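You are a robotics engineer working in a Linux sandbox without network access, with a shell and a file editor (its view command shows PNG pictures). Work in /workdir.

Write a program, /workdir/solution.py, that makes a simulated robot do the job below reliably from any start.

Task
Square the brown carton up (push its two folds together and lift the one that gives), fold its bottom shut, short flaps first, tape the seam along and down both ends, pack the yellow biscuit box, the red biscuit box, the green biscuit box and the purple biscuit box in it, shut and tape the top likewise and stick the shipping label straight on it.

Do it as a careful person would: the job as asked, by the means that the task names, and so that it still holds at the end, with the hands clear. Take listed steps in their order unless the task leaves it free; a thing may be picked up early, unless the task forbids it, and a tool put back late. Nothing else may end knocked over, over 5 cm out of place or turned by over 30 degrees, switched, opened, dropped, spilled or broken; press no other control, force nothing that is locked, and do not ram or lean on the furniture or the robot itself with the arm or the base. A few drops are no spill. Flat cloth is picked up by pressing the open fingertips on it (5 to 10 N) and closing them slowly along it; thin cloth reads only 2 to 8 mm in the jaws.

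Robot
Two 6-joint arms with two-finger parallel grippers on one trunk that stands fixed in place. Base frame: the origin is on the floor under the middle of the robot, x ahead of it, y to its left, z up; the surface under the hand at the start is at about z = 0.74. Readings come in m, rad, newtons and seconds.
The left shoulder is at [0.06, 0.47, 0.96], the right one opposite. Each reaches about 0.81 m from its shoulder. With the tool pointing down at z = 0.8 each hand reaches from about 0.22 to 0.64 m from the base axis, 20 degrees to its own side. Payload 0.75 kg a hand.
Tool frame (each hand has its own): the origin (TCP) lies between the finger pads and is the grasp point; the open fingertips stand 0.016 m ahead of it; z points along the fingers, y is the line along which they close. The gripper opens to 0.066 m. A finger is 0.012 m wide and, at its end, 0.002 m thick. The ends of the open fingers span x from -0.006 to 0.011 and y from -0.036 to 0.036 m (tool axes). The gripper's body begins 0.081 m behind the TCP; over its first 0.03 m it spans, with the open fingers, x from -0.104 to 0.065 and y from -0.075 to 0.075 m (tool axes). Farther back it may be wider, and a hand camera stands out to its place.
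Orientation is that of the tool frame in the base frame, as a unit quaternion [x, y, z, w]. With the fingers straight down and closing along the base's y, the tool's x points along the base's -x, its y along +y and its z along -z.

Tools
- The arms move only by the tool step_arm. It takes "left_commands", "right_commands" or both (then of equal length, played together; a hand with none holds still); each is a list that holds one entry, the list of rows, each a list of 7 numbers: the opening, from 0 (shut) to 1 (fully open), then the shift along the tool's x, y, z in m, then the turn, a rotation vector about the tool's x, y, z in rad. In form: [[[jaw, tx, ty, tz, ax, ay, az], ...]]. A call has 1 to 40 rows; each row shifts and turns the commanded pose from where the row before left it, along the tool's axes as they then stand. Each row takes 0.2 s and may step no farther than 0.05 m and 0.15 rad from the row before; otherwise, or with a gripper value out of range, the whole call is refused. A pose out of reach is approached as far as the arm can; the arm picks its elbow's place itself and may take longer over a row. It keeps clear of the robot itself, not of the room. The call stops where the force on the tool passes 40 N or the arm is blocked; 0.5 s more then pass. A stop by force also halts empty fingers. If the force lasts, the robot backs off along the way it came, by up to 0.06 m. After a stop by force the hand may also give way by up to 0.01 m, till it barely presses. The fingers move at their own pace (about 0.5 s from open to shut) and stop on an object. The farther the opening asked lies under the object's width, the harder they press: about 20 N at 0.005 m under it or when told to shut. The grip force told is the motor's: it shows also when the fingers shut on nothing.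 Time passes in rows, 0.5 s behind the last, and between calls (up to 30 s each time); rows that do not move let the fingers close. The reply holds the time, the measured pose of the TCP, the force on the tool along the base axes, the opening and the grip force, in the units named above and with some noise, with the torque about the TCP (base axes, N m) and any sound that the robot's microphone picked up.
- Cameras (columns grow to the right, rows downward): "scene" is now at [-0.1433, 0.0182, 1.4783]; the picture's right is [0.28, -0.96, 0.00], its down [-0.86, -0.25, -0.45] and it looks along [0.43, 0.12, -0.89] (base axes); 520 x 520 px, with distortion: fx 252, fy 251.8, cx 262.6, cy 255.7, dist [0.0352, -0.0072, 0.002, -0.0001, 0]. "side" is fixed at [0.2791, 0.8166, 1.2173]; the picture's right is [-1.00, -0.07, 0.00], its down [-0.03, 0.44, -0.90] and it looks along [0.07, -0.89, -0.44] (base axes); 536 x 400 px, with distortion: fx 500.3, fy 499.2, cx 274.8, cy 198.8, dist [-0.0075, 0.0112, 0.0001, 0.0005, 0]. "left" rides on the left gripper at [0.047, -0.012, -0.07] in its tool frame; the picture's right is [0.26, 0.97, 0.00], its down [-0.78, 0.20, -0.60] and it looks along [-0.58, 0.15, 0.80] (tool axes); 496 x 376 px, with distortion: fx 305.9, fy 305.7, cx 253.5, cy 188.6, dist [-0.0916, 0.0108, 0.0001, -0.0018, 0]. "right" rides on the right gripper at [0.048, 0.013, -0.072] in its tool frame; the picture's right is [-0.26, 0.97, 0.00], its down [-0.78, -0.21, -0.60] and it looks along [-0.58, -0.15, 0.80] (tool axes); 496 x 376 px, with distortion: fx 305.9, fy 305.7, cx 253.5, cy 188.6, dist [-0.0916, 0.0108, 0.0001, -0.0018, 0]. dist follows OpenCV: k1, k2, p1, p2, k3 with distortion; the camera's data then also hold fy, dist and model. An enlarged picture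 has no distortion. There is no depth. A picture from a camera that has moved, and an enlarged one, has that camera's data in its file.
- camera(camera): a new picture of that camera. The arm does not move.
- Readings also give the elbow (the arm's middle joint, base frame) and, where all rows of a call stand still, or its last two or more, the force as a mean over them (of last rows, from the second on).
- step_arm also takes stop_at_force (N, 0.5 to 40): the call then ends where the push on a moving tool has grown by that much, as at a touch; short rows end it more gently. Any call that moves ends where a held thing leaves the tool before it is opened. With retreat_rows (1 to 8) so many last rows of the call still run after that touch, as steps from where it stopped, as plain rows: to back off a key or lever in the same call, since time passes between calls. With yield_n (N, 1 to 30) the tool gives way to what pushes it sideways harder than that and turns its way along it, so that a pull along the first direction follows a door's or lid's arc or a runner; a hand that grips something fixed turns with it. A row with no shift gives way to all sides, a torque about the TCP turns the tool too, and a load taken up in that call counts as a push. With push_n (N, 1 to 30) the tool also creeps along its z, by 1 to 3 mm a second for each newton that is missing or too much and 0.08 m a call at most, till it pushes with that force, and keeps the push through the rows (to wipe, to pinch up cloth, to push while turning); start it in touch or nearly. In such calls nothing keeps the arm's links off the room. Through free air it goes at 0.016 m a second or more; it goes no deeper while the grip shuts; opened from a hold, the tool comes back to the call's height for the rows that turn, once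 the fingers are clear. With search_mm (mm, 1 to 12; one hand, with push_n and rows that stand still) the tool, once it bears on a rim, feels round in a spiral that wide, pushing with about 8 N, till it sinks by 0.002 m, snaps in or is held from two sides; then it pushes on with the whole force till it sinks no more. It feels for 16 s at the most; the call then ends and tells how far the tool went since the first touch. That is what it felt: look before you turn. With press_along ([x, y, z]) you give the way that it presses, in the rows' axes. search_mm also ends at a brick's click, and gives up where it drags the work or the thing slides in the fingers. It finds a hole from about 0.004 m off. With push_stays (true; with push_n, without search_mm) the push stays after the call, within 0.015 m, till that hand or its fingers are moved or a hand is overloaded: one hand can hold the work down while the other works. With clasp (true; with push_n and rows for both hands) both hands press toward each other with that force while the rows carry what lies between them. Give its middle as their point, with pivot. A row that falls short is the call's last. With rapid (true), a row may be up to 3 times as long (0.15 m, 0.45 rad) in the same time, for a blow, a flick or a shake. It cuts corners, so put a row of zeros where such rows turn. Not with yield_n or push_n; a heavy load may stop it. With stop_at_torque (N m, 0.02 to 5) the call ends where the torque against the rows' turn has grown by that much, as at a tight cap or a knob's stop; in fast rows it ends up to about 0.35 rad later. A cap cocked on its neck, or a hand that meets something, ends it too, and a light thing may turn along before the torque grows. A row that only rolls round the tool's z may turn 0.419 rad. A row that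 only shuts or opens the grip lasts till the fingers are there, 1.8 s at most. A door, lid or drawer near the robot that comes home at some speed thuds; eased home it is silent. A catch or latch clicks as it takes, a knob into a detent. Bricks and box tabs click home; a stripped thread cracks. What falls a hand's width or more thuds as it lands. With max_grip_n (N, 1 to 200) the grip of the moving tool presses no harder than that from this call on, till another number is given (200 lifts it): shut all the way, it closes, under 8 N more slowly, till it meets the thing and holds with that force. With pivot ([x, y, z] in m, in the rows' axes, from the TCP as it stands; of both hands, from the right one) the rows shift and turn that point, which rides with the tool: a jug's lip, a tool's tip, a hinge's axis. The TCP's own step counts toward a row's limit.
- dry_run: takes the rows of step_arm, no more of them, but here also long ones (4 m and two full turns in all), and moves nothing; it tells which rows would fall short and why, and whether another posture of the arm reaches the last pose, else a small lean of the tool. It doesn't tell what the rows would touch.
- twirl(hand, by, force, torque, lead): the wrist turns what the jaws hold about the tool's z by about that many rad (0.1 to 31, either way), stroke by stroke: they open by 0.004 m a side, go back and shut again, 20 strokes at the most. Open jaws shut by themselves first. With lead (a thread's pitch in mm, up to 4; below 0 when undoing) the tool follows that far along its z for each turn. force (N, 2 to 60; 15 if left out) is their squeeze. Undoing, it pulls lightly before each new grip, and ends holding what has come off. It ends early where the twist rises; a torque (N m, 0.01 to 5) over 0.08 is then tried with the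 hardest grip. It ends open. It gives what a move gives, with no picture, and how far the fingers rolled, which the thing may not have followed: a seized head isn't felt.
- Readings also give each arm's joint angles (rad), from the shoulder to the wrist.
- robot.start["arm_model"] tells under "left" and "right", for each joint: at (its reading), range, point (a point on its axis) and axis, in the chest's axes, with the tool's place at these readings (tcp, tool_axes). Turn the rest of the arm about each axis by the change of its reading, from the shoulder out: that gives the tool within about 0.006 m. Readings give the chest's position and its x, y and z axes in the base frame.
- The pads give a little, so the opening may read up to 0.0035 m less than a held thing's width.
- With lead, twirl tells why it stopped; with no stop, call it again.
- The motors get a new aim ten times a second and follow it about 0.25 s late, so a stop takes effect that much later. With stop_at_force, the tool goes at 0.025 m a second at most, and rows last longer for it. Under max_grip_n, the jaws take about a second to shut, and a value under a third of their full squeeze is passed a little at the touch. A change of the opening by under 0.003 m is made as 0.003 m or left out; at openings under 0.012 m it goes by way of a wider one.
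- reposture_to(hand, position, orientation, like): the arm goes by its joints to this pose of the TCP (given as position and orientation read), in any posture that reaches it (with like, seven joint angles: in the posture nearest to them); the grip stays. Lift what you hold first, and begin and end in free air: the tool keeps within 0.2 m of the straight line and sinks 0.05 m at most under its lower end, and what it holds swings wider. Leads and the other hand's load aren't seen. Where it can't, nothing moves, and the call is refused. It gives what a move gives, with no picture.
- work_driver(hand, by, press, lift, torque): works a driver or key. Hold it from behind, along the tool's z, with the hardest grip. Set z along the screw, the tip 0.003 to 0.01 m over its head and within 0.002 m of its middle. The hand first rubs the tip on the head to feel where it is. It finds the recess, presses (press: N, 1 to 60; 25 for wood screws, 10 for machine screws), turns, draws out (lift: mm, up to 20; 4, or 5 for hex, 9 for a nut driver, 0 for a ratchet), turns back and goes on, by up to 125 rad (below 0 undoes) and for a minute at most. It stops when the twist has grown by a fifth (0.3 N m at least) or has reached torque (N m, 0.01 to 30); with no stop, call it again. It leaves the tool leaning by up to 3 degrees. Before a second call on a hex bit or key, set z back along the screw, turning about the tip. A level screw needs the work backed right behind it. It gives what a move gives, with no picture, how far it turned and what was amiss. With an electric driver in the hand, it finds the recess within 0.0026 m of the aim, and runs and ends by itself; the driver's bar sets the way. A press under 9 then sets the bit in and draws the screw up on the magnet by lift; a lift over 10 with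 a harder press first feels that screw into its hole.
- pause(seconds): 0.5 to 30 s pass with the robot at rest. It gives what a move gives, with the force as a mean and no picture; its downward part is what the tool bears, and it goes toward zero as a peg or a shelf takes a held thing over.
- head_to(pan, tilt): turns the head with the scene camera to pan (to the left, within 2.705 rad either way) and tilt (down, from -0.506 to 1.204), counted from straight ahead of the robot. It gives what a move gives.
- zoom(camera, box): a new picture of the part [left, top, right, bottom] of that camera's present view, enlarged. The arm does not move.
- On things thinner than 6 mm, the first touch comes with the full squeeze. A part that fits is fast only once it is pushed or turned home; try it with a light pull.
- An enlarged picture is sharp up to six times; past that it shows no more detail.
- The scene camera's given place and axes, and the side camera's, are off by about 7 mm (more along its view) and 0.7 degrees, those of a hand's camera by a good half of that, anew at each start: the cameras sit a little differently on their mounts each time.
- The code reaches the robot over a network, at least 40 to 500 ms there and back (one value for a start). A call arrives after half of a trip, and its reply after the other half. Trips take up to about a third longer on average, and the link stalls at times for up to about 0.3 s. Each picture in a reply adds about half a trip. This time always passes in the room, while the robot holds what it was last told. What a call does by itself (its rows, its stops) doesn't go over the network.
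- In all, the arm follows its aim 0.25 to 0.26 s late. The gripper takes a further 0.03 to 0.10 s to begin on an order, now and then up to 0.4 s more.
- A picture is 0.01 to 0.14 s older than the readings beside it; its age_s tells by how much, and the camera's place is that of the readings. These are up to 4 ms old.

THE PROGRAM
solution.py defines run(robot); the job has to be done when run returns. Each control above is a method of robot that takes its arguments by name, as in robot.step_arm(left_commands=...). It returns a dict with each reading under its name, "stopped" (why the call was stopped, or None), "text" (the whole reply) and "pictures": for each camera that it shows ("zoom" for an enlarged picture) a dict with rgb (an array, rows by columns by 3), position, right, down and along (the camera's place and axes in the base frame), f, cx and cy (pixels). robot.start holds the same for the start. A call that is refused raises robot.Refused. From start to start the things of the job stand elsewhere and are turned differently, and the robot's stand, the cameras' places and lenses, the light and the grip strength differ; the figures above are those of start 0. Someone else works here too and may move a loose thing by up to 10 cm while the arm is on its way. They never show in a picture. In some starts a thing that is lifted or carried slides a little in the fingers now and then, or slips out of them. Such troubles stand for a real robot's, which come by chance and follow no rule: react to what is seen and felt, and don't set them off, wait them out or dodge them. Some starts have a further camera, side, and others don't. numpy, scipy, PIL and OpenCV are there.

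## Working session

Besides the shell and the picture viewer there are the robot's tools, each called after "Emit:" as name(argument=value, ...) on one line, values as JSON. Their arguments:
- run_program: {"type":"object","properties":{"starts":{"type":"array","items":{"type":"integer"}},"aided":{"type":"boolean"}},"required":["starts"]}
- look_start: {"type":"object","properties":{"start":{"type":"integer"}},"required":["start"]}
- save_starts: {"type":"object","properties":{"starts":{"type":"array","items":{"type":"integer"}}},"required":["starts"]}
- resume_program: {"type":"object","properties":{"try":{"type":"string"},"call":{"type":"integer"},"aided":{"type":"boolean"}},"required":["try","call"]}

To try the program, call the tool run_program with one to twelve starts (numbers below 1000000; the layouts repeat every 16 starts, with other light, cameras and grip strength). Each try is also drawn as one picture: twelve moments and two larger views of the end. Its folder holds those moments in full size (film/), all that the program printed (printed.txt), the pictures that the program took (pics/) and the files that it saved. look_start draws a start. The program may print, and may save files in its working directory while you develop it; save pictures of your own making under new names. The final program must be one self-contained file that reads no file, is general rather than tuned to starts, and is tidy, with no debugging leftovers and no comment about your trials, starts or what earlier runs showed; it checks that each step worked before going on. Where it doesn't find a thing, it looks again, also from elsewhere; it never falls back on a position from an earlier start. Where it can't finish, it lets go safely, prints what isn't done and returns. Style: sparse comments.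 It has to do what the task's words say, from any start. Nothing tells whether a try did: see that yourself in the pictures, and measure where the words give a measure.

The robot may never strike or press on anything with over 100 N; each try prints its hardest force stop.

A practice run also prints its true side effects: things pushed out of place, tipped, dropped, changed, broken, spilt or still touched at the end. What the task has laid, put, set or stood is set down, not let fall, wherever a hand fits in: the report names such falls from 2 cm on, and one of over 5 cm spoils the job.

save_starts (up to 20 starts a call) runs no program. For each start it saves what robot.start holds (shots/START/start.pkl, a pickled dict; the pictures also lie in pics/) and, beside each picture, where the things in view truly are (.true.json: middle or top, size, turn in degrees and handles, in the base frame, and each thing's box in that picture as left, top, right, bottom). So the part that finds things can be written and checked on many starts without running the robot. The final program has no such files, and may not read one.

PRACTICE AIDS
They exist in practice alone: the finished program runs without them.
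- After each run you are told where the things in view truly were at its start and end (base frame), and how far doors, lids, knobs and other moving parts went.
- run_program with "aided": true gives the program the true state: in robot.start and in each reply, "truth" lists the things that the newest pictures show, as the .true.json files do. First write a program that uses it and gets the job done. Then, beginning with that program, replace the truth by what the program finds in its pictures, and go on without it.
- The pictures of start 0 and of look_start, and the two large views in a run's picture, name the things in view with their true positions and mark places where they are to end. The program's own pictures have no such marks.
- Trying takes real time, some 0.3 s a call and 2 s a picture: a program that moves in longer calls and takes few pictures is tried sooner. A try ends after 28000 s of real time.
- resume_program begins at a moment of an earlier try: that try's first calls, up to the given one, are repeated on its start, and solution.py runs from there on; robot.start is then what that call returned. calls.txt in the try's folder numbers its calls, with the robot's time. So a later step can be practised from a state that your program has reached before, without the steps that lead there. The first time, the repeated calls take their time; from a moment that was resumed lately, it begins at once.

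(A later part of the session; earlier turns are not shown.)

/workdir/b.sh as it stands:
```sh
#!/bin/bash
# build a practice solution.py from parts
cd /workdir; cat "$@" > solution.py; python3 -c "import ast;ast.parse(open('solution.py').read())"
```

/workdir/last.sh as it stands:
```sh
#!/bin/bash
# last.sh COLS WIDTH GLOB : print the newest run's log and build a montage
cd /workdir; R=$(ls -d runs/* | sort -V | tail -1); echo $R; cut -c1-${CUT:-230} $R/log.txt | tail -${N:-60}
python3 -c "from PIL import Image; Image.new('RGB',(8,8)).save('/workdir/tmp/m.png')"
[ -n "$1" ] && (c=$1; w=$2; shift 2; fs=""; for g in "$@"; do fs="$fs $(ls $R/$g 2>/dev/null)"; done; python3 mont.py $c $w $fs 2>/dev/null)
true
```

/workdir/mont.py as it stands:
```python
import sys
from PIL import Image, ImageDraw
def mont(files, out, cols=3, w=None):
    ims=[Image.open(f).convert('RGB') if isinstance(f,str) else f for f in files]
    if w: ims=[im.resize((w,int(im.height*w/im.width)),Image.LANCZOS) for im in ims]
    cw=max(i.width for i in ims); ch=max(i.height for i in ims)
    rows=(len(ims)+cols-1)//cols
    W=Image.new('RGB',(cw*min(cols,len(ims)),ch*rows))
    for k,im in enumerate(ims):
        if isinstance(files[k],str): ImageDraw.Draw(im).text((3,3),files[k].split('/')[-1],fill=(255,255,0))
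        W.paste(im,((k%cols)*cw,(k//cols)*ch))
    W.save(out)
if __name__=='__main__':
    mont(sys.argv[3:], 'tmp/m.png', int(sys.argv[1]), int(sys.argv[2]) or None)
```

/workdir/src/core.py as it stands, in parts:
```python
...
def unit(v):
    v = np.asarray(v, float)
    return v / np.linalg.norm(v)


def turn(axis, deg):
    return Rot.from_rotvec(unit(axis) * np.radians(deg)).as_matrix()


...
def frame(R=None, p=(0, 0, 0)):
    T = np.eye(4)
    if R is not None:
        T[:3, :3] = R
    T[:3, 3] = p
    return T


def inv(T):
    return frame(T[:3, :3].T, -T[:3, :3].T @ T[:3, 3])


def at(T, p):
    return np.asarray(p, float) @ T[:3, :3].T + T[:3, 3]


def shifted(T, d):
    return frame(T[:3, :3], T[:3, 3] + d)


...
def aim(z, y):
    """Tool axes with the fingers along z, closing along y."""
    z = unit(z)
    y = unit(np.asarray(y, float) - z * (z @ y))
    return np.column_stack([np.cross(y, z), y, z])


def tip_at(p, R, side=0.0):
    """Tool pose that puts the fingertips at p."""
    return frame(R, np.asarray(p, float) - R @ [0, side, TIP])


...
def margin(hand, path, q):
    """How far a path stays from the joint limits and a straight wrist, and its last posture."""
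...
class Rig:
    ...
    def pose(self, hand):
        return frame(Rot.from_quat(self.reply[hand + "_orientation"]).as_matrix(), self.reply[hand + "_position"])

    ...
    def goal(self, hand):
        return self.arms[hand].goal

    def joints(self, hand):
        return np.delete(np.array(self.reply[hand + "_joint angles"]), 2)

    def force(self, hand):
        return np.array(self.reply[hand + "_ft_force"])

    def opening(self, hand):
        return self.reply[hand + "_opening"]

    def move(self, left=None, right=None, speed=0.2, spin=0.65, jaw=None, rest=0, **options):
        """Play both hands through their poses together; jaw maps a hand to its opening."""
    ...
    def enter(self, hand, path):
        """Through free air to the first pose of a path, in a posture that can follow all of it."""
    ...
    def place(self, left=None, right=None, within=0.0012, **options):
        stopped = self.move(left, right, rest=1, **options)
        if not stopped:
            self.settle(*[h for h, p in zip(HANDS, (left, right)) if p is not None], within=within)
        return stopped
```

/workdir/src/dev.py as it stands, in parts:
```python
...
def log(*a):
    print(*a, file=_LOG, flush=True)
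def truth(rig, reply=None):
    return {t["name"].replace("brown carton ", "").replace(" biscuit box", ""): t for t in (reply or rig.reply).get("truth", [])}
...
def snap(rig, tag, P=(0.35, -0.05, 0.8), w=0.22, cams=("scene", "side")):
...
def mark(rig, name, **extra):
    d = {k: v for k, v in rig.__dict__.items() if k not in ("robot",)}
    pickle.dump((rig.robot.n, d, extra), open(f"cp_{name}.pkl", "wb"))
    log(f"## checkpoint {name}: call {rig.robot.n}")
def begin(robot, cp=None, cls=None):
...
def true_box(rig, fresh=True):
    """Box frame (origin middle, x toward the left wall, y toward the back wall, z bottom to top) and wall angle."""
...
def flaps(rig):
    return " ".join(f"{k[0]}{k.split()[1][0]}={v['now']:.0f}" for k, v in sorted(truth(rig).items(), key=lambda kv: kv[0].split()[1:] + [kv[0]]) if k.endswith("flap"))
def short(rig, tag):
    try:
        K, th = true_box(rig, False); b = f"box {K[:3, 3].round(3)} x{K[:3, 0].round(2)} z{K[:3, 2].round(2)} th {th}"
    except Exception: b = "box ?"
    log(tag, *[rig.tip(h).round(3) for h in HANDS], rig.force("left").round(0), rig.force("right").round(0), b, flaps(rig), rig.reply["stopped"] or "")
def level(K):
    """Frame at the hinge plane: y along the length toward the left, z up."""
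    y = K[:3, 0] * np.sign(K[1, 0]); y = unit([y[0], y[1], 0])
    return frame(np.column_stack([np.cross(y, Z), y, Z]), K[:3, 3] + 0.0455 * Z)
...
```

Emit:
resume_program(try="runs/036_start3", call=117, aided=true)

```text
start 3: the program ran to its end; ended at 269 s after 28 calls; force stops 0; side effects: parcel back bottom is still touched; parcel front bottom is still touched; picture: runs/038_start3/film.png
truly, at the start (base frame, m): brown carton middle [0.33, 0.002, 0.742], turned -90.0 degrees; yellow biscuit box middle [0.529, 0.051, 0.756], turned -179.0 degrees; brown carton inside top [0.29, 0.002, 0.811], turned -90.0 degrees; red biscuit box middle [0.515, -0.021, 0.756], turned -1.0 degrees; green biscuit box middle [0.515, -0.105, 0.756], turned 1.0 degrees; purple biscuit box middle [0.541, -0.204, 0.756], turned 139.0 degrees; shipping label middle [0.433, 0.2, 0.815], turned -90.0 degrees; brown carton back wall middle [0.33, -0.132, 0.75], turned to 178.0 degrees (shut 90.0, open 0.0); brown carton right wall middle [0.33, -0.165, 0.744], turned to 2.0 degrees (shut 90.0, open 0.0); brown carton back bottom flap middle [0.25, -0.132, 0.75], turned to 0.0 degrees (shut 90.0, open 0.0); brown carton back top flap middle [0.41, -0.132, 0.75], turned to 0.0 degrees (shut 90.0, open 0.0); brown carton right bottom flap middle [0.254, -0.165, 0.744], turned to -0.0 degrees (shut 90.0, open 0.0); brown carton right top flap middle [0.406, -0.165, 0.744], turned to -0.0 degrees (shut 90.0, open 0.0); brown carton left bottom flap middle [0.254, 0.035, 0.748], turned to 0.0 degrees (shut 90.0, open 0.0); brown carton front bottom flap middle [0.25, 0.002, 0.742], turned to 0.0 degrees (shut 90.0, open 0.0); red tape gun middle [0.383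, -0.327, 0.769], turned 0.0 degrees
truly, at the end (base frame, m): brown carton middle [0.251, -0.039, 0.854], turned -86.0 degrees; yellow biscuit box middle [0.529, 0.051, 0.756], turned -179.0 degrees; brown carton inside top [0.32, -0.035, 0.894], turned -86.0 degrees; red biscuit box middle [0.515, -0.021, 0.756], turned -1.0 degrees; green biscuit box middle [0.515, -0.105, 0.756], turned 1.0 degrees; purple biscuit box middle [0.541, -0.204, 0.756], turned 139.0 degrees; shipping label middle [0.433, 0.2, 0.815], turned -90.0 degrees; brown carton back bottom flap middle [0.356, -0.035, 0.909], turned to 74.7 degrees (shut 90.0, open 0.0); brown carton left bottom flap middle [0.315, 0.031, 0.896], turned to 89.0 degrees (shut 90.0, open 0.0); brown carton front bottom flap middle [0.284, -0.037, 0.908], turned to 76.2 degrees (shut 90.0, open 0.0); brown carton right bottom flap middle [0.325, -0.103, 0.896], turned to 88.9 degrees (shut 90.0, open 0.0); brown carton back wall middle [0.389, -0.033, 0.854], turned to 91.3 degrees (shut 90.0, open 0.0); brown carton left wall middle [0.313, 0.066, 0.854], turned to 88.7 degrees (shut 90.0, open 0.0); brown carton right wall middle [0.327, -0.138, 0.854], turned to 88.7 degrees (shut 90.0, open 0.0); brown carton back top flap middle [0.389, -0.033, 0.774], turned to 0.3 degrees (shut 90.0, open 0.0); brown carton front top flap middle [0.251, -0.039, 0.774], turned to 0.5 degrees (shut 90.0, open 0.0)
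truly, parts that move: brown carton back wall turns from 90 (shut) to 0 (open) degrees: 178 at the start, 90.7 to 178 on the way, 91.3 at the end; brown carton right wall turns from 90 (shut) to 0 (open) degrees: 2 at the start, 2 to 89.3 on the way, 88.7 at the end; brown carton back bottom flap turns from 90 (shut) to 0 (open) degrees: 0 at the start, -1.2 to 75.3 on the way, 74.7 at the end; brown carton back top flap turns from 90 (shut) to 0 (open) degrees: 0 at the start, 0 to 0.4 on the way, 0.3 at the end; brown carton right bottom flap turns from 90 (shut) to 0 (open) degrees: -0 at the start, -0 to 89 on the way, 88.9 at the end; brown carton right top flap turns from 90 (shut) to 0 (open) degrees: -0 at the start, -0 to -0 on the way, -0 at the end; brown carton left bottom flap turns from 90 (shut) to 0 (open) degrees: 0 at the start, 0 to 89 on the way, 89 at the end; brown carton front bottom flap turns from 90 (shut) to 0 (open) degrees: 0 at the start, 0 to 76.9 on the way, 76.2 at the end
```

```bash
cd /workdir && ./last.sh 2 600 's*side.png' 's*scene.png'
```

```text
runs/038_start3
70 [0.334 0.043 0.916] [ 0.293 -0.117  0.918] [1. 1. 4.] [-6. -3.  2.] box [ 0.322 -0.033  0.855] x[-0.07  1.    0.  ] z[-0.02 -0.   -1.  ] th 88.3 bb=66 fb=64 lb=89 rb=89 lt=1 rt=-0 
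78 [0.332 0.043 0.91 ] [ 0.296 -0.116  0.913] [ 1. -1.  4.] [-7. -4.  2.] box [ 0.322 -0.033  0.856] x[-0.08  1.   -0.  ] z[-0.02 -0.   -1.  ] th 88.2 bb=75 fb=72 lb=89 rb=89 lt=1 rt=-0 
86 [0.333 0.043 0.909] [ 0.299 -0.117  0.908] [-3.  6. 11.] [-7. -4.  4.] box [ 0.325 -0.033  0.855] x[-0.07  1.   -0.  ] z[ 0.01  0.   -1.  ] th 89.1 bb=75 fb=77 lb=89 rb=89 lt=1 rt=-0 
45 [0.345 0.046 0.931] [ 0.283 -0.119  0.933] [-2.  1. -1.] [ 8.  2. -1.] box [ 0.321 -0.035  0.856] x[-0.07  1.   -0.02] z[ 0.   -0.02 -1.  ] th 88.6 bb=43 fb=45 lb=87 rb=87 lt=1 rt=-0 
out [0.323 0.086 0.952] [ 0.305 -0.16   0.953] [ 4. -6. -5.] [-1.  1. -6.] box [ 0.32  -0.036  0.854] x[-0.07  1.    0.  ] z[-0.  0. -1.] th 88.6 bb=43 fb=44 lb=87 rb=87 lt=1 rt=-0 
## checkpoint out: call 132
l [ 0.319 -0.018  0.933] [ 0.278 -0.2    0.98 ] [ 0. -1.  6.] [ 5.  2. -1.] box [ 0.32  -0.036  0.854] x[-0.07  1.    0.  ] z[-0.  0. -1.] th 88.6 bb=52 fb=52 lb=88 rb=88 bt=0 lt=1 
l [ 0.319 -0.019  0.924] [ 0.278 -0.2    0.98 ] [2. 0. 9.] [ 4.  2. -1.] box [ 0.32  -0.036  0.854] x[-0.07  1.    0.  ] z[-0.  0. -1.] th 88.7 bb=60 fb=60 lb=88 rb=88 bt=0 lt=1 
l [ 0.321 -0.021  0.917] [ 0.278 -0.2    0.98 ] [ 1.  2. 11.] [ 6.  2. -1.] box [ 0.32  -0.036  0.854] x[-0.07  1.    0.  ] z[-0.  0. -1.] th 88.7 bb=70 fb=71 lb=89 rb=89 bt=0 lt=1 
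l [ 0.322 -0.022  0.913] [ 0.278 -0.2    0.98 ] [ 2. -2. 12.] [ 5.  3. -1.] box [ 0.32  -0.036  0.854] x[-0.07  1.    0.  ] z[-0.  0. -1.] th 88.7 bb=75 fb=76 lb=89 rb=89 bt=0 lt=1 
## checkpoint held: call 143
```

View /workdir/tmp/m.png

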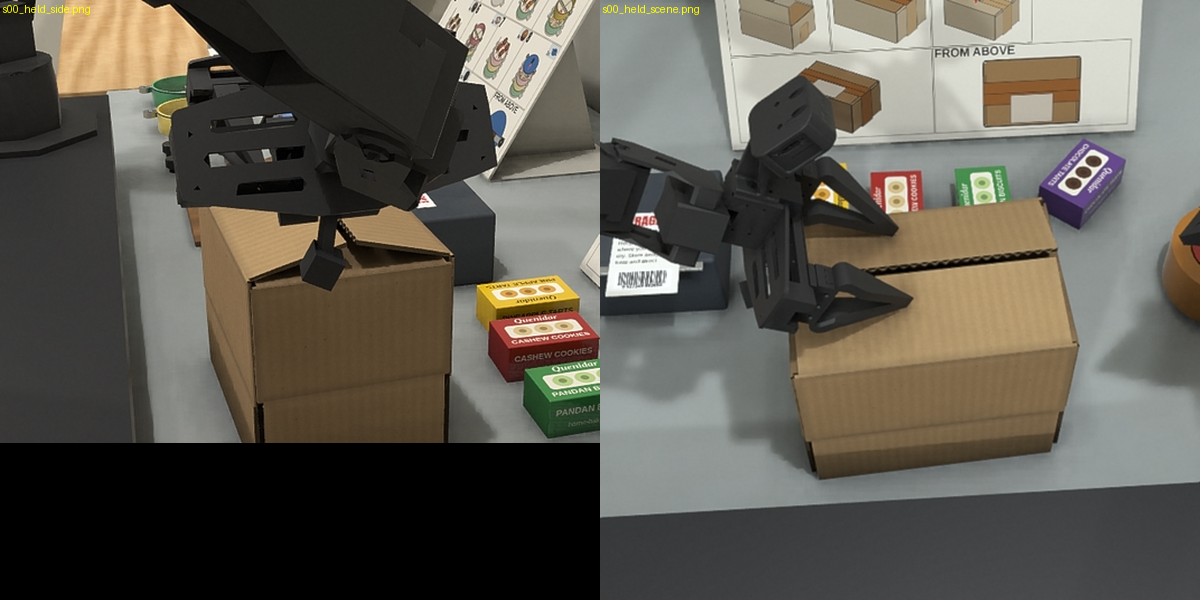

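```bash
cd /workdir
cat >> src/dev.py <<'E'
ROLLER = np.array([0.2345, -0.0335, 0])
def true_gun(rig, fresh=True):
    """Gun frame (origin handle middle), using the tool's y as a hint."""
    if fresh:
        r = rig.robot.zoom(camera="scene", box=[130, 100, 450, 420]); rig.reply["truth"] = r["truth"]
    g = truth(rig)["red tape gun"]; h = np.array(g["handles"][0]); d = np.array(g["centre"]) - h
    y = rig.pose("right")[:3, 1]
    R = Rot.align_vectors([unit(d), y], [unit([0.093, 0.017, 0]), Y], weights=[100, 1])[0].as_matrix()
    return frame(R, h)
def gunlog(rig, tag):
    G = true_gun(rig); H = inv(rig.pose("right")) @ G
    log(tag, "roller", at(G, ROLLER).round(3), "gx", G[:3, 0].round(2), "gz", G[:3, 2].round(2), "in tool p", H[:3, 3].round(3), "x", H[:3, 0].round(2), "F", rig.force("right").round(0), "o", rig.opening("right"), [k for k in truth(rig) if "tape" in k and "gun" not in k], rig.reply["stopped"] or "", [l for l in rig.reply["text"].split("\n") if "sound" in l or "hear" in l])
    return G
E
cat > src/exp.py <<'E'
def side(C, s, p, pitch):
    R = aim([0, -s * np.cos(np.radians(pitch)), -np.sin(np.radians(pitch))], X)
    R = R if R[2, 0] < 0 else R @ turn(Z, 180)
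    return C @ tip_at(p, R)
def go(robot):
    rig, e = begin(robot, "038_start3/cp_held.pkl")
    C = e["C"]
    def look(tag): true_box(rig); short(rig, tag)
    rig.move(jaw={"left": 0.65}, rest=1); look("narrow")
    for z in (-0.016, -0.024):
        rig.move(left=side(C, 1, [0, 0.02, z], 35), speed=0.05); look("l")
    R = aim([0.15, 0, -1], Y)
    rig.move(right=shifted(rig.goal("right"), [0, -0.08, 0.02]), jaw={"right": 0.7})
    piv = np.array([0.533, -0.344, 0.74]); p0 = tip_at([0.28, -0.344, 0.748], R)[:3, 3]
    path = [frame(aim([0.15 - a / 400, 0, -1], Y), piv + turn(Y, a) @ (p0 - piv)) for a in (0, 10, 20, 30, 40, 50)]
    rig.enter("right", [tip_at([0.28, -0.344, 0.88], R)] + path)
    rig.place(right=path[0], speed=0.1)
    rig.move(jaw={"right": 0}, rest=2); gunlog(rig, "shut")
    rig.move(right=path, speed=0.08)
    V = aim(-Z, Y)
    rig.move(right=frame(V, [0.40, -0.33, 1.03]), speed=0.08, rest=5); G = gunlog(rig, "hang")
    mark(rig, "hang", C=C)
    r = at(G, ROLLER)
    rig.move(right=shifted(rig.goal("right"), [0, 0, 0.752 - r[2] - 0.002]), speed=0.04, rest=1); G = gunlog(rig, "down")
    r = at(G, ROLLER); dx = r[0] - G[0, 3]
    rig.move(right=shifted(rig.goal("right"), [dx, 0, 0]), speed=0.04, rest=1); G = gunlog(rig, "upright")
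    rig.move(jaw={"right": 0.34}, rest=2); gunlog(rig, "loose")
    for k in range(4):
        rig.move(right=shifted(rig.goal("right"), [0, 0, -0.01]), speed=0.03, rest=1); gunlog(rig, f"push{k}")
    snap(rig, "seat", P=(0.42, -0.33, 1.0), w=0.13, cams=("right", "scene"))
    rig.move(jaw={"right": 0}, rest=2); gunlog(rig, "regrip")
    rig.move(right=shifted(rig.goal("right"), [0, 0, 0.06]), speed=0.06, rest=3); gunlog(rig, "up")
    mark(rig, "seated", C=C)
    T = rig.goal("right")
    for a in (20, -20, 0):
        rig.move(right=frame(turn(Y, a) @ T[:3, :3], T[:3, 3] + [0, 0, 0.0]), rest=5); gunlog(rig, f"tilt{a}")
E
./b.sh src/core.py src/dev.py src/exp.py
```

```text
(no output)
```

Emit:
resume_program(try="runs/038_start3", call=143, aided=true)

```text
start 3: the program crashed; ended at 295 s after 23 calls; force stops 0; side effects: parcel gun on the floor; parcel back bottom is still touched; parcel front bottom is still touched; picture: runs/039_start3/film.png
truly, at the start (base frame, m): brown carton middle [0.33, 0.002, 0.742], turned -90.0 degrees; yellow biscuit box middle [0.529, 0.051, 0.756], turned -179.0 degrees; brown carton inside top [0.29, 0.002, 0.811], turned -90.0 degrees; red biscuit box middle [0.515, -0.021, 0.756], turned -1.0 degrees; green biscuit box middle [0.515, -0.105, 0.756], turned 1.0 degrees; purple biscuit box middle [0.541, -0.204, 0.756], turned 139.0 degrees; shipping label middle [0.433, 0.2, 0.815], turned -90.0 degrees; brown carton back wall middle [0.33, -0.132, 0.75], turned to 178.0 degrees (shut 90.0, open 0.0); brown carton right wall middle [0.33, -0.165, 0.744], turned to 2.0 degrees (shut 90.0, open 0.0); brown carton back bottom flap middle [0.25, -0.132, 0.75], turned to 0.0 degrees (shut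 90.0, open 0.0); brown carton back top flap middle [0.41, -0.132, 0.75], turned to 0.0 degrees (shut 90.0, open 0.0); brown carton right bottom flap middle [0.254, -0.165, 0.744], turned to -0.0 degrees (shut 90.0, open 0.0); brown carton right top flap middle [0.406, -0.165, 0.744], turned to -0.0 degrees (shut 90.0, open 0.0); brown carton left bottom flap middle [0.254, 0.035, 0.748], turned to 0.0 degrees (shut 90.0, open 0.0); brown carton front bottom flap middle [0.25, 0.002, 0.742], turned to 0.0 degrees (shut 90.0, open 0.0); red tape gun middle [0.383, -0.327, 0.769], turned 0.0 degrees
truly, at the end (base frame, m): brown carton middle [0.251, -0.039, 0.854], turned -86.0 degrees; yellow biscuit box middle [0.529, 0.051, 0.756], turned -179.0 degrees; brown carton inside top [0.32, -0.035, 0.894], turned -86.0 degrees; red biscuit box middle [0.515, -0.021, 0.756], turned -1.0 degrees; green biscuit box middle [0.515, -0.105, 0.756], turned 1.0 degrees; purple biscuit box middle [0.541, -0.204, 0.756], turned 139.0 degrees; shipping label middle [0.433, 0.2, 0.815], turned -90.0 degrees; brown carton front bottom flap middle [0.285, -0.037, 0.9], turned to 89.4 degrees (shut 90.0, open 0.0); brown carton back bottom flap middle [0.355, -0.035, 0.899], turned to 90.4 degrees (shut 90.0, open 0.0); brown carton left bottom flap middle [0.315, 0.031, 0.896], turned to 90.0 degrees (shut 90.0, open 0.0); brown carton right bottom flap middle [0.325, -0.103, 0.896], turned to 90.0 degrees (shut 90.0, open 0.0); brown carton back wall middle [0.389, -0.033, 0.854], turned to 91.4 degrees (shut 90.0, open 0.0); brown carton left wall middle [0.313, 0.066, 0.854], turned to 88.6 degrees (shut 90.0, open 0.0); brown carton right wall middle [0.327, -0.138, 0.854],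 turned to 88.6 degrees (shut 90.0, open 0.0); brown carton back top flap middle [0.389, -0.033, 0.774], turned to 0.3 degrees (shut 90.0, open 0.0); brown carton front top flap middle [0.251, -0.039, 0.774], turned to 0.5 degrees (shut 90.0, open 0.0)
truly, parts that move: brown carton back wall turns from 90 (shut) to 0 (open) degrees: 178 at the start, 90.7 to 178 on the way, 91.4 at the end; brown carton right wall turns from 90 (shut) to 0 (open) degrees: 2 at the start, 2 to 89.3 on the way, 88.6 at the end; brown carton back bottom flap turns from 90 (shut) to 0 (open) degrees: 0 at the start, -1.2 to 90.4 on the way, 90.4 at the end; brown carton back top flap turns from 90 (shut) to 0 (open) degrees: 0 at the start, 0 to 0.4 on the way, 0.3 at the end; brown carton right bottom flap turns from 90 (shut) to 0 (open) degrees: -0 at the start, -0 to 90 on the way, 90 at the end; brown carton right top flap turns from 90 (shut) to 0 (open) degrees: -0 at the start, -0 to -0 on the way, -0 at the end; brown carton left bottom flap turns from 90 (shut) to 0 (open) degrees: 0 at the start, 0 to 90 on the way, 90 at the end; brown carton front bottom flap turns from 90 (shut) to 0 (open) degrees: 0 at the start, 0 to 89.4 on the way, 89.4 at the end
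Traceback (most recent call last):
  File "solution.py", line 396, in run
    go(robot)
    ~~^^^^^^^
  File "solution.py", line 438, in go
    rig.move(jaw={"right": 0.34}, rest=2); gunlog(rig, "loose")
                                           ~~~~~~^^^^^^^^^^^^^^
  File "solution.py", line 409, in gunlog
    G = true_gun(rig); H = inv(rig.pose("right")) @ G
  File "solution.py", line 404, in true_gun
    g = truth(rig)["red tape gun"]; h = np.array(g["handles"][0]); d = np.array(g["centre"]) - h
        ~~~~~~~~~~^^^^^^^^^^^^^^^^
KeyError: 'red tape gun'
```

```bash
cd /workdir && ./last.sh 2 600 's*.png'
```

```text
runs/039_start3
narrow [ 0.322 -0.021  0.91 ] [ 0.278 -0.2    0.98 ] [ 2. -1. 11.] [ 4.  3. -1.] box [ 0.32  -0.036  0.854] x[-0.07  1.    0.  ] z[-0.  0. -1.] th 88.7 bb=82 fb=82 lb=89 rb=89 bt=0 lt=1 
l [ 0.32  -0.023  0.904] [ 0.278 -0.2    0.98 ] [ 1. -2. 12.] [ 4.  3. -1.] box [ 0.32  -0.036  0.854] x[-0.07  1.    0.  ] z[-0.  0. -1.] th 88.7 bb=90 fb=89 lb=90 rb=90 bt=0 lt=1 
l [ 0.32  -0.025  0.903] [ 0.278 -0.2    0.98 ] [ 1. -1. 14.] [ 4.  2. -1.] box [ 0.32  -0.036  0.854] x[-0.07  1.    0.  ] z[-0.  0. -1.] th 88.7 bb=90 fb=89 lb=90 rb=90 bt=0 lt=1 
shut roller [ 0.526 -0.374  0.769] gx [ 1.    0.04 -0.  ] gz [ 0. -0.  1.] in tool p [-0.014 -0.005 -0.004] x [-0.99  0.06  0.14] F [-4. -1.  3.] o 0.0226 []  []
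hang roller [ 0.419 -0.365  0.761] gx [ 0.03  0.01 -1.  ] gz [ 1.   -0.02  0.03] in tool p [-0.014  0.002  0.024] x [-0.05  0.01  1.  ] F [-8. -4. -7.] o 0.0218 []  []
## checkpoint hang: call 160
down roller [ 0.42  -0.363  0.753] gx [ 0.03  0.02 -1.  ] gz [ 1.   -0.02  0.03] in tool p [-0.014  0.001  0.023] x [-0.05  0.03  1.  ] F [ 2. -0.  2.] o 0.0218 []  []
upright roller [ 0.422 -0.365  0.753] gx [ 0.03  0.01 -1.  ] gz [ 1.   -0.02  0.03] in tool p [-0.013  0.002  0.023] x [-0.05  0.01  1.  ] F [-8. -2. -3.] o 0.0218 []  []
```

View /workdir/tmp/m.png

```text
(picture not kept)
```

```bash
cd /workdir
cat > src/exp.py <<'E'
def side(C, s, p, pitch):
    R = aim([0, -s * np.cos(np.radians(pitch)), -np.sin(np.radians(pitch))], X)
    R = R if R[2, 0] < 0 else R @ turn(Z, 180)
    return C @ tip_at(p, R)
PIV = np.array([-0.01, 0, 0])
def roller(C, y, z, lean, psi=45, x=0.0):
    a = np.radians(lean)
    G = np.column_stack([[0, np.sin(a), -np.cos(a)], [0, -np.cos(a), -np.sin(a)], [-1, 0, 0]])
    R = G @ aim([np.cos(np.radians(psi)), 0, -np.sin(np.radians(psi))], Y)
    return C @ frame(R, np.array([x, y, z]) + G @ (PIV - ROLLER) - R @ [0.004, 0, 0.012])
def go(robot):
    rig, e = begin(robot, "038_start3/cp_held.pkl")
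    C = e["C"]
    def look(tag): true_box(rig); short(rig, tag)
    rig.move(jaw={"left": 0.65}, rest=1)
    rig.move(left=side(C, 1, [0, 0.02, -0.024], 35), speed=0.05); look("l")
    R = aim([0.15, 0, -1], Y)
    rig.move(right=shifted(rig.goal("right"), [0, -0.08, 0.02]), jaw={"right": 0.7})
    piv = np.array([0.533, -0.344, 0.74]); p0 = tip_at([0.284, -0.344, 0.764], R)[:3, 3]
    path = [frame(aim([0.15 - a / 400, 0, -1], Y), piv + turn(Y, a) @ (p0 - piv)) for a in (0, 10, 20, 30, 40, 50)]
    rig.enter("right", [tip_at([0.28, -0.344, 0.88], R)] + path)
    rig.place(right=path[0], speed=0.1)
    rig.move(jaw={"right": 0}, rest=2); gunlog(rig, "shut")
    rig.move(right=path, speed=0.08)
    V = aim(-Z, Y)
    rig.move(right=frame(V, [0.36, -0.33, 1.08]), speed=0.08, rest=3); G = gunlog(rig, "hang")
    mark(rig, "hang", C=C); log(rig.joints("right"))
    for sg in (1, -1):
        spin = [frame(turn(Z, sg * a) @ V, [0.34, -0.3, 1.1]) for a in (0, 45, 90, 135, 180)] + [roller(C, -0.16, -0.04, 15, 0), roller(C, -0.16, -0.04, 15), roller(C, -0.11, -0.04, 35), roller(C, -0.11, 0.015, 15), roller(C, 0, 0.015, 10)]
        m = margin("right", [rig.goal("right")] + spin, rig.arms["right"].q); log(sg, m)
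        if m[0] > 0: break
    rig.move(right=spin[:6], speed=0.1, rest=3); gunlog(rig, "spun")
    rig.move(right=spin[6], speed=0.1, rest=3); gunlog(rig, "psi")
    rig.move(right=roller(C, -0.16, -0.04, 15, 35), speed=0.1, rest=3); gunlog(rig, "back")
    rig.place(right=roller(C, -0.135, -0.04, 35, 35), speed=0.1); gunlog(rig, "lean")
    mark(rig, "near", C=C)
    snap(rig, "near", P=(0.32, -0.15, 0.95), w=0.22)
E
./b.sh src/core.py src/dev.py src/exp.py
```

```text
(no output)
```

Emit:
resume_program(try="runs/038_start3", call=143, aided=true)

```text
start 3: the program crashed; ended at 293 s after 16 calls; force stops 0; side effects: parcel back bottom is still touched; parcel front bottom is still touched; parcel gun is still touched; picture: runs/040_start3/film.png
truly, at the start (base frame, m): brown carton middle [0.33, 0.002, 0.742], turned -90.0 degrees; yellow biscuit box middle [0.529, 0.051, 0.756], turned -179.0 degrees; brown carton inside top [0.29, 0.002, 0.811], turned -90.0 degrees; red biscuit box middle [0.515, -0.021, 0.756], turned -1.0 degrees; green biscuit box middle [0.515, -0.105, 0.756], turned 1.0 degrees; purple biscuit box middle [0.541, -0.204, 0.756], turned 139.0 degrees; shipping label middle [0.433, 0.2, 0.815], turned -90.0 degrees; brown carton back wall middle [0.33, -0.132, 0.75], turned to 178.0 degrees (shut 90.0, open 0.0); brown carton right wall middle [0.33, -0.165, 0.744], turned to 2.0 degrees (shut 90.0, open 0.0); brown carton back bottom flap middle [0.25, -0.132, 0.75], turned to 0.0 degrees (shut 90.0, open 0.0); brown carton back top flap middle [0.41, -0.132, 0.75], turned to 0.0 degrees (shut 90.0, open 0.0); brown carton right bottom flap middle [0.254, -0.165, 0.744], turned to -0.0 degrees (shut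 90.0, open 0.0); brown carton right top flap middle [0.406, -0.165, 0.744], turned to -0.0 degrees (shut 90.0, open 0.0); brown carton left bottom flap middle [0.254, 0.035, 0.748], turned to 0.0 degrees (shut 90.0, open 0.0); brown carton front bottom flap middle [0.25, 0.002, 0.742], turned to 0.0 degrees (shut 90.0, open 0.0); red tape gun middle [0.383, -0.327, 0.769], turned 0.0 degrees
truly, at the end (base frame, m): brown carton middle [0.251, -0.039, 0.854], turned -86.0 degrees; yellow biscuit box middle [0.529, 0.051, 0.756], turned -179.0 degrees; brown carton inside top [0.32, -0.035, 0.894], turned -86.0 degrees; red biscuit box middle [0.515, -0.021, 0.756], turned -1.0 degrees; green biscuit box middle [0.515, -0.105, 0.756], turned 1.0 degrees; purple biscuit box middle [0.541, -0.204, 0.756], turned 139.0 degrees; shipping label middle [0.433, 0.2, 0.815], turned -90.0 degrees; brown carton back bottom flap middle [0.355, -0.035, 0.902], turned to 86.1 degrees (shut 90.0, open 0.0); brown carton front bottom flap middle [0.285, -0.037, 0.902], turned to 85.4 degrees (shut 90.0, open 0.0); brown carton left bottom flap middle [0.315, 0.031, 0.896], turned to 89.4 degrees (shut 90.0, open 0.0); brown carton right bottom flap middle [0.325, -0.103, 0.896], turned to 89.5 degrees (shut 90.0, open 0.0); brown carton back wall middle [0.389, -0.033, 0.854], turned to 91.4 degrees (shut 90.0, open 0.0); brown carton left wall middle [0.313, 0.066, 0.854], turned to 88.6 degrees (shut 90.0, open 0.0); brown carton right wall middle [0.327, -0.138, 0.854], turned to 88.6 degrees (shut 90.0, open 0.0); brown carton left top flap middle [0.313, 0.065, 0.778], turned to 1.1 degrees (shut 90.0, open 0.0); brown carton back top flap middle [0.389, -0.033, 0.774],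 turned to 0.3 degrees (shut 90.0, open 0.0)
truly, parts that move: brown carton back wall turns from 90 (shut) to 0 (open) degrees: 178 at the start, 91.3 to 178 on the way, 91.4 at the end; brown carton right wall turns from 90 (shut) to 0 (open) degrees: 2 at the start, 2 to 88.7 on the way, 88.6 at the end; brown carton back bottom flap turns from 90 (shut) to 0 (open) degrees: 0 at the start, 0 to 90.3 on the way, 86.1 at the end; brown carton back top flap turns from 90 (shut) to 0 (open) degrees: 0 at the start, 0 to 0.3 on the way, 0.3 at the end; brown carton right bottom flap turns from 90 (shut) to 0 (open) degrees: -0 at the start, -0 to 90 on the way, 89.5 at the end; brown carton right top flap turns from 90 (shut) to 0 (open) degrees: -0 at the start, -0 to -0 on the way, -0 at the end; brown carton left bottom flap turns from 90 (shut) to 0 (open) degrees: 0 at the start, 0 to 90 on the way, 89.4 at the end; brown carton front bottom flap turns from 90 (shut) to 0 (open) degrees: 0 at the start, 0 to 89.5 on the way, 85.4 at the end
Traceback (most recent call last):
  File "solution.py", line 396, in run
    go(robot)
    ~~^^^^^^^
  File "solution.py", line 443, in go
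    rig.move(right=spin[:6], speed=0.1, rest=3); gunlog(rig, "spun")
                                                 ~~~~~~^^^^^^^^^^^^^
  File "solution.py", line 409, in gunlog
    G = true_gun(rig); H = inv(rig.pose("right")) @ G
  File "solution.py", line 404, in true_gun
    g = truth(rig)["red tape gun"]; h = np.array(g["handles"][0]); d = np.array(g["centre"]) - h
        ~~~~~~~~~~^^^^^^^^^^^^^^^^
KeyError: 'red tape gun'
```

```bash
cd /workdir && ./last.sh 2 600 's*.png'
```

```text
runs/040_start3
l [ 0.32  -0.025  0.903] [ 0.278 -0.2    0.98 ] [-1.  0. 16.] [ 4.  3. -1.] box [ 0.32  -0.036  0.854] x[-0.07  1.    0.  ] z[-0.  0. -1.] th 88.7 bb=90 fb=90 lb=90 rb=90 bt=0 lt=1 
shut roller [ 0.525 -0.376  0.768] gx [ 1.    0.01 -0.  ] gz [ 0.   -0.02  1.  ] in tool p [-0.003 -0.005  0.016] x [-0.99  0.01  0.17] F [ 2.  3. -1.] o 0.0218 []  []
hang roller [ 0.439 -0.361  0.837] gx [ 0.37  0.02 -0.93] gz [ 0.93 -0.01  0.37] in tool p [0.005 0.002 0.021] x [-0.37  0.03  0.93] F [ 0. -1. -8.] o 0.0218 []  []
## checkpoint hang: call 157
[ 0.424 -0.103  1.635  0.002  1.613  0.438]
1 (np.float64(0.27531082180116195), array([ 1.2293, -0.0517,  1.5174, -0.6853,  1.2465, -1.8276]))
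```

View /workdir/tmp/m.png

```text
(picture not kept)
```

```bash
cd /workdir && ls runs/040_start3/film | tail -4; tail -8 runs/040_start3/calls.txt | cut -c1-200; python3 mont.py 2 800 $(ls runs/040_start3/film/* | tail -2)
```

```text
08_286s.png
09_293s.png
10_293s.png
11_293s.png
152 280.4 s step_arm
153 281.8 s step_arm
154 281.9 s zoom
155 285.8 s step_arm
156 288.8 s step_arm
157 288.9 s zoom
158 292.4 s step_arm
159 292.4 s zoom
```

View /workdir/tmp/m.png

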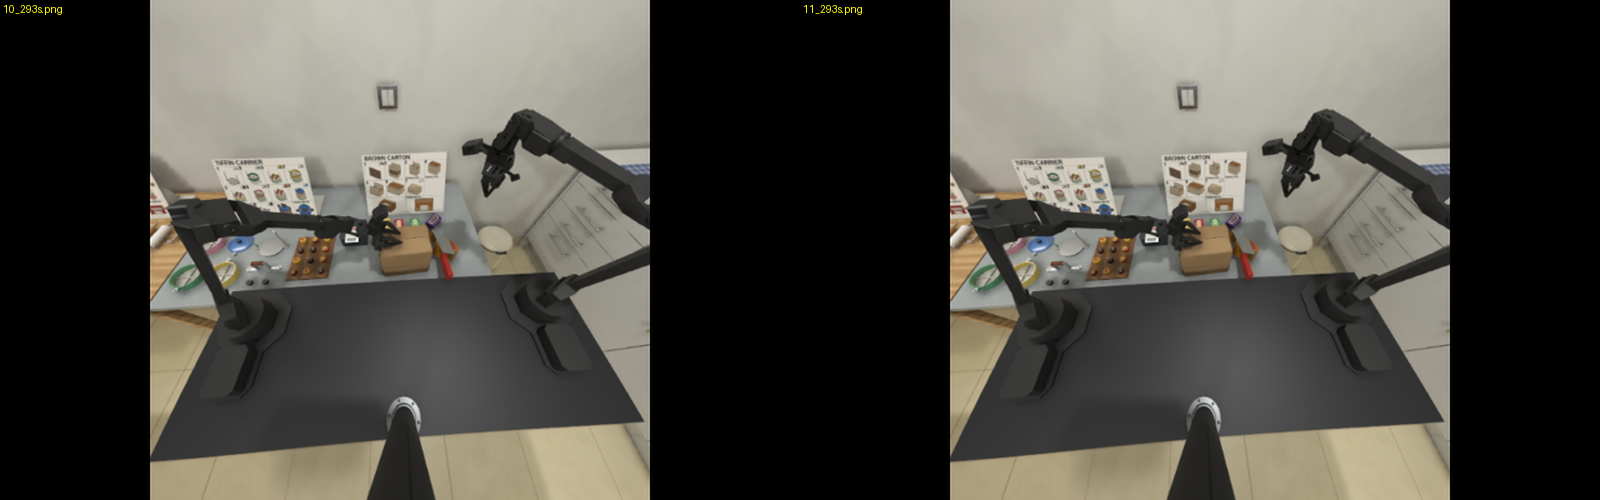

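```bash
cd /workdir && python3 - <<'E'
s=open('src/exp.py').read()
s=s[:s.index('def go(robot):')]+'''def go(robot):
    rig, e = begin(robot, "040_start3/cp_hang.pkl")
    C = e["C"]
    V = aim(-Z, Y)
    try:
        for a in range(0, 181, 20):
            rig.move(right=frame(turn(Z, a) @ V, [0.34, -0.3, 1.1]), speed=0.1); log(rig.reply["right_grip_force"], end=" ") if 0 else None
            if rig.reply["stopped"]: log(rig.reply["text"][:900])
            gunlog(rig, f"spin{a} {rig.reply['right_grip_force']}")
        snap(rig, "spun", P=(0.34, -0.3, 1.05), w=0.15, cams=("scene", "right"))
    except KeyError: pass
'''
open('src/exp.py','w').write(s)
E
./b.sh src/core.py src/dev.py src/exp.py
```

```text
(no output)
```

Emit:
resume_program(try="runs/040_start3", call=157, aided=true)

```text
start 3: the program ran to its end; ended at 303 s after 22 calls; force stops 0; side effects: parcel back bottom is still touched; parcel front bottom is still touched; parcel gun is still touched; picture: runs/041_start3/film.png
truly, at the start (base frame, m): brown carton middle [0.33, 0.002, 0.742], turned -90.0 degrees; yellow biscuit box middle [0.529, 0.051, 0.756], turned -179.0 degrees; brown carton inside top [0.29, 0.002, 0.811], turned -90.0 degrees; red biscuit box middle [0.515, -0.021, 0.756], turned -1.0 degrees; green biscuit box middle [0.515, -0.105, 0.756], turned 1.0 degrees; purple biscuit box middle [0.541, -0.204, 0.756], turned 139.0 degrees; shipping label middle [0.433, 0.2, 0.815], turned -90.0 degrees; brown carton back wall middle [0.33, -0.132, 0.75], turned to 178.0 degrees (shut 90.0, open 0.0); brown carton right wall middle [0.33, -0.165, 0.744], turned to 2.0 degrees (shut 90.0, open 0.0); brown carton back bottom flap middle [0.25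, -0.132, 0.75], turned to 0.0 degrees (shut 90.0, open 0.0); brown carton back top flap middle [0.41, -0.132, 0.75], turned to 0.0 degrees (shut 90.0, open 0.0); brown carton right bottom flap middle [0.254, -0.165, 0.744], turned to -0.0 degrees (shut 90.0, open 0.0); brown carton right top flap middle [0.406, -0.165, 0.744], turned to -0.0 degrees (shut 90.0, open 0.0); brown carton left bottom flap middle [0.254, 0.035, 0.748], turned to 0.0 degrees (shut 90.0, open 0.0); brown carton front bottom flap middle [0.25, 0.002, 0.742], turned to 0.0 degrees (shut 90.0, open 0.0); red tape gun middle [0.383, -0.327, 0.769], turned 0.0 degrees
truly, at the end (base frame, m): brown carton middle [0.251, -0.039, 0.854], turned -86.0 degrees; yellow biscuit box middle [0.529, 0.051, 0.756], turned -179.0 degrees; brown carton inside top [0.32, -0.035, 0.894], turned -86.0 degrees; red biscuit box middle [0.515, -0.021, 0.756], turned -1.0 degrees; green biscuit box middle [0.515, -0.105, 0.756], turned 1.0 degrees; purple biscuit box middle [0.541, -0.204, 0.756], turned 139.0 degrees; shipping label middle [0.433, 0.2, 0.815], turned -90.0 degrees; brown carton back bottom flap middle [0.355, -0.035, 0.899], turned to 90.4 degrees (shut 90.0, open 0.0); brown carton front bottom flap middle [0.285, -0.037, 0.9], turned to 89.5 degrees (shut 90.0, open 0.0); brown carton left bottom flap middle [0.315, 0.031, 0.896], turned to 90.0 degrees (shut 90.0, open 0.0); brown carton right bottom flap middle [0.325, -0.103, 0.896], turned to 90.0 degrees (shut 90.0, open 0.0); brown carton back wall middle [0.389, -0.033, 0.854], turned to 91.4 degrees (shut 90.0, open 0.0); red tape gun middle [0.307, -0.315, 0.994], turned 177.0 degrees; brown carton right wall middle [0.327, -0.138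, 0.854], turned to 88.6 degrees (shut 90.0, open 0.0); brown carton left top flap middle [0.313, 0.065, 0.778], turned to 1.1 degrees (shut 90.0, open 0.0); brown carton back top flap middle [0.389, -0.033, 0.774], turned to 0.3 degrees (shut 90.0, open 0.0)
truly, parts that move: brown carton back wall turns from 90 (shut) to 0 (open) degrees: 178 at the start, 91.3 to 178 on the way, 91.4 at the end; brown carton right wall turns from 90 (shut) to 0 (open) degrees: 2 at the start, 2 to 88.7 on the way, 88.6 at the end; brown carton back bottom flap turns from 90 (shut) to 0 (open) degrees: 0 at the start, 0 to 90.4 on the way, 90.4 at the end; brown carton back top flap turns from 90 (shut) to 0 (open) degrees: 0 at the start, 0 to 0.3 on the way, 0.3 at the end; brown carton right bottom flap turns from 90 (shut) to 0 (open) degrees: -0 at the start, -0 to 90 on the way, 90 at the end; brown carton right top flap turns from 90 (shut) to 0 (open) degrees: -0 at the start, -0 to -0 on the way, -0 at the end; brown carton left bottom flap turns from 90 (shut) to 0 (open) degrees: 0 at the start, 0 to 90 on the way, 90 at the end; brown carton front bottom flap turns from 90 (shut) to 0 (open) degrees: 0 at the start, 0 to 89.5 on the way, 89.5 at the end
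```

```bash
cd /workdir && ./last.sh 2 600 's*.png'
```

```text
runs/041_start3
spin0 24.8 roller [ 0.419 -0.328  0.859] gx [ 0.37  0.02 -0.93] gz [ 0.93 -0.01  0.37] in tool p [0.006 0.002 0.021] x [-0.37  0.02  0.93] F [-2. -1. -9.] o 0.0218 []  []
spin20 24.9 roller [ 0.424 -0.297  0.861] gx [ 0.34  0.15 -0.93] gz [0.88 0.31 0.37] in tool p [0.006 0.003 0.021] x [-0.37  0.03  0.93] F [-1.  0. -7.] o 0.0218 []  []
spin40 25.2 roller [ 0.421 -0.266  0.861] gx [ 0.28  0.27 -0.92] gz [0.72 0.58 0.38] in tool p [0.004 0.003 0.021] x [-0.38  0.03  0.93] F [ 4.  2. -4.] o 0.0218 []  []
spin60 25.3 roller [ 0.407 -0.239  0.863] gx [ 0.18  0.35 -0.92] gz [0.47 0.79 0.39] in tool p [0.003 0.002 0.02 ] x [-0.38  0.02  0.92] F [ 3.  2. -4.] o 0.0218 []  []
spin80 24.7 roller [ 0.383 -0.22   0.863] gx [ 0.05  0.38 -0.92] gz [0.17 0.91 0.39] in tool p [0.002 0.002 0.021] x [-0.38  0.02  0.92] F [ 4.  2. -4.] o 0.0218 []  []
spin100 24.7 roller [ 0.355 -0.206  0.865] gx [-0.07  0.39 -0.92] gz [-0.15  0.9   0.4 ] in tool p [0.002 0.001 0.021] x [-0.4   0.02  0.92] F [ 4.  2. -3.] o 0.0218 []  []
spin120 24.9 roller [ 0.323 -0.205  0.865] gx [-0.2   0.35 -0.92] gz [-0.45  0.8   0.4 ] in tool p [0.002 0.    0.021] x [-0.4   0.02  0.92] F [ 1.  1. -6.] o 0.0218 []  []
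spin140 25.0 roller [ 0.294 -0.216  0.864] gx [-0.3   0.26 -0.92] gz [-0.7   0.6   0.39] in tool p [ 0.001 -0.     0.021] x [-0.4   0.01  0.92] F [ 3.  0. -5.] o 0.0218 []  []
spin160 25.1 roller [ 0.268 -0.233  0.865] gx [-0.36  0.15 -0.92] gz [-0.86  0.32  0.39] in tool p [ 0.002 -0.001  0.021] x [-0.4  -0.    0.92] F [ 3.  3. -4.] o 0.0218 []  []
spin180 25.5 roller [ 0.254 -0.263  0.864] gx [-0.38  0.01 -0.92] gz [-0.92  0.01  0.38] in tool p [ 0.003 -0.002  0.02 ] x [-0.39 -0.    0.92] F [-2. -1. -9.] o 0.0218 []  []
```

```bash
cd /workdir
python3 - <<'E'
s=open('src/exp.py').read()
s=s[:s.index('PIV = ')]+'''def gun_at(C, y, z, lean, x=0.0):
    a = np.radians(lean)
    G = np.column_stack([[0, np.sin(a), -np.cos(a)], [0, -np.cos(a), -np.sin(a)], [-1, 0, 0]])
    return C @ frame(G, np.array([x, y, z]) - G @ ROLLER)
def go(robot):
    rig, e = begin(robot, "040_start3/cp_hang.pkl")
    C = e["C"]
    V = aim(-Z, Y)
    def look(tag):
        G = true_gun(rig); K, _ = true_box(rig, False); D = inv(C) @ G
        log(tag, "roller", at(D, ROLLER).round(3), "gx", D[:3, 0].round(2), "gz", D[:3, 2].round(2), "F", rig.force("right").round(0), rig.force("left").round(0), "o", rig.opening("right"), "box", (inv(C) @ level(K))[:3, 3].round(3), flaps(rig), [k for k in truth(rig) if "tape" in k and "gun" not in k], rig.reply["stopped"] or "", [l for l in rig.reply["text"].split("\\n") if "sound" in l or "hear" in l])
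        return inv(G) @ rig.pose("right")
    for a in (0, 60, 120, 180):
        rig.move(right=frame(turn(Z, a) @ V, [0.34, -0.3, 1.1]), speed=0.1)
    H = look("spun")
    rig.place(right=gun_at(C, -0.15, -0.04, 30) @ H, speed=0.1); H = look("near")
    rig.place(right=gun_at(C, -0.125, -0.04, 30) @ H, speed=0.1); H = look("near")
    mark(rig, "near", C=C, H=H)
    W = dict(P=(0.32, -0.14, 0.9), w=0.12, cams=("scene",))
    snap(rig, "near", **W)
    for y in (-0.115, -0.108, -0.10):
        rig.move(right=gun_at(C, y, -0.04, 30) @ H, speed=0.03, rest=1); look(f"y{y}")
    for z in (-0.025, -0.01):
        rig.move(right=gun_at(C, -0.10, z, 30) @ H, speed=0.03, rest=1); look(f"z{z}")
    snap(rig, "wall", **W)
    for y, z, a in ((-0.1, 0.004, 25), (-0.092, 0.011, 20), (-0.07, 0.011, 15), (-0.04, 0.011, 15)):
        rig.move(right=gun_at(C, y, z, a) @ H, speed=0.03, rest=1); look(f"y{y}")
    snap(rig, "top", **W)
    mark(rig, "top", C=C, H=H)
'''
open('src/exp.py','w').write(s)
E
./b.sh src/core.py src/dev.py src/exp.py
```

```text
(no output)
```

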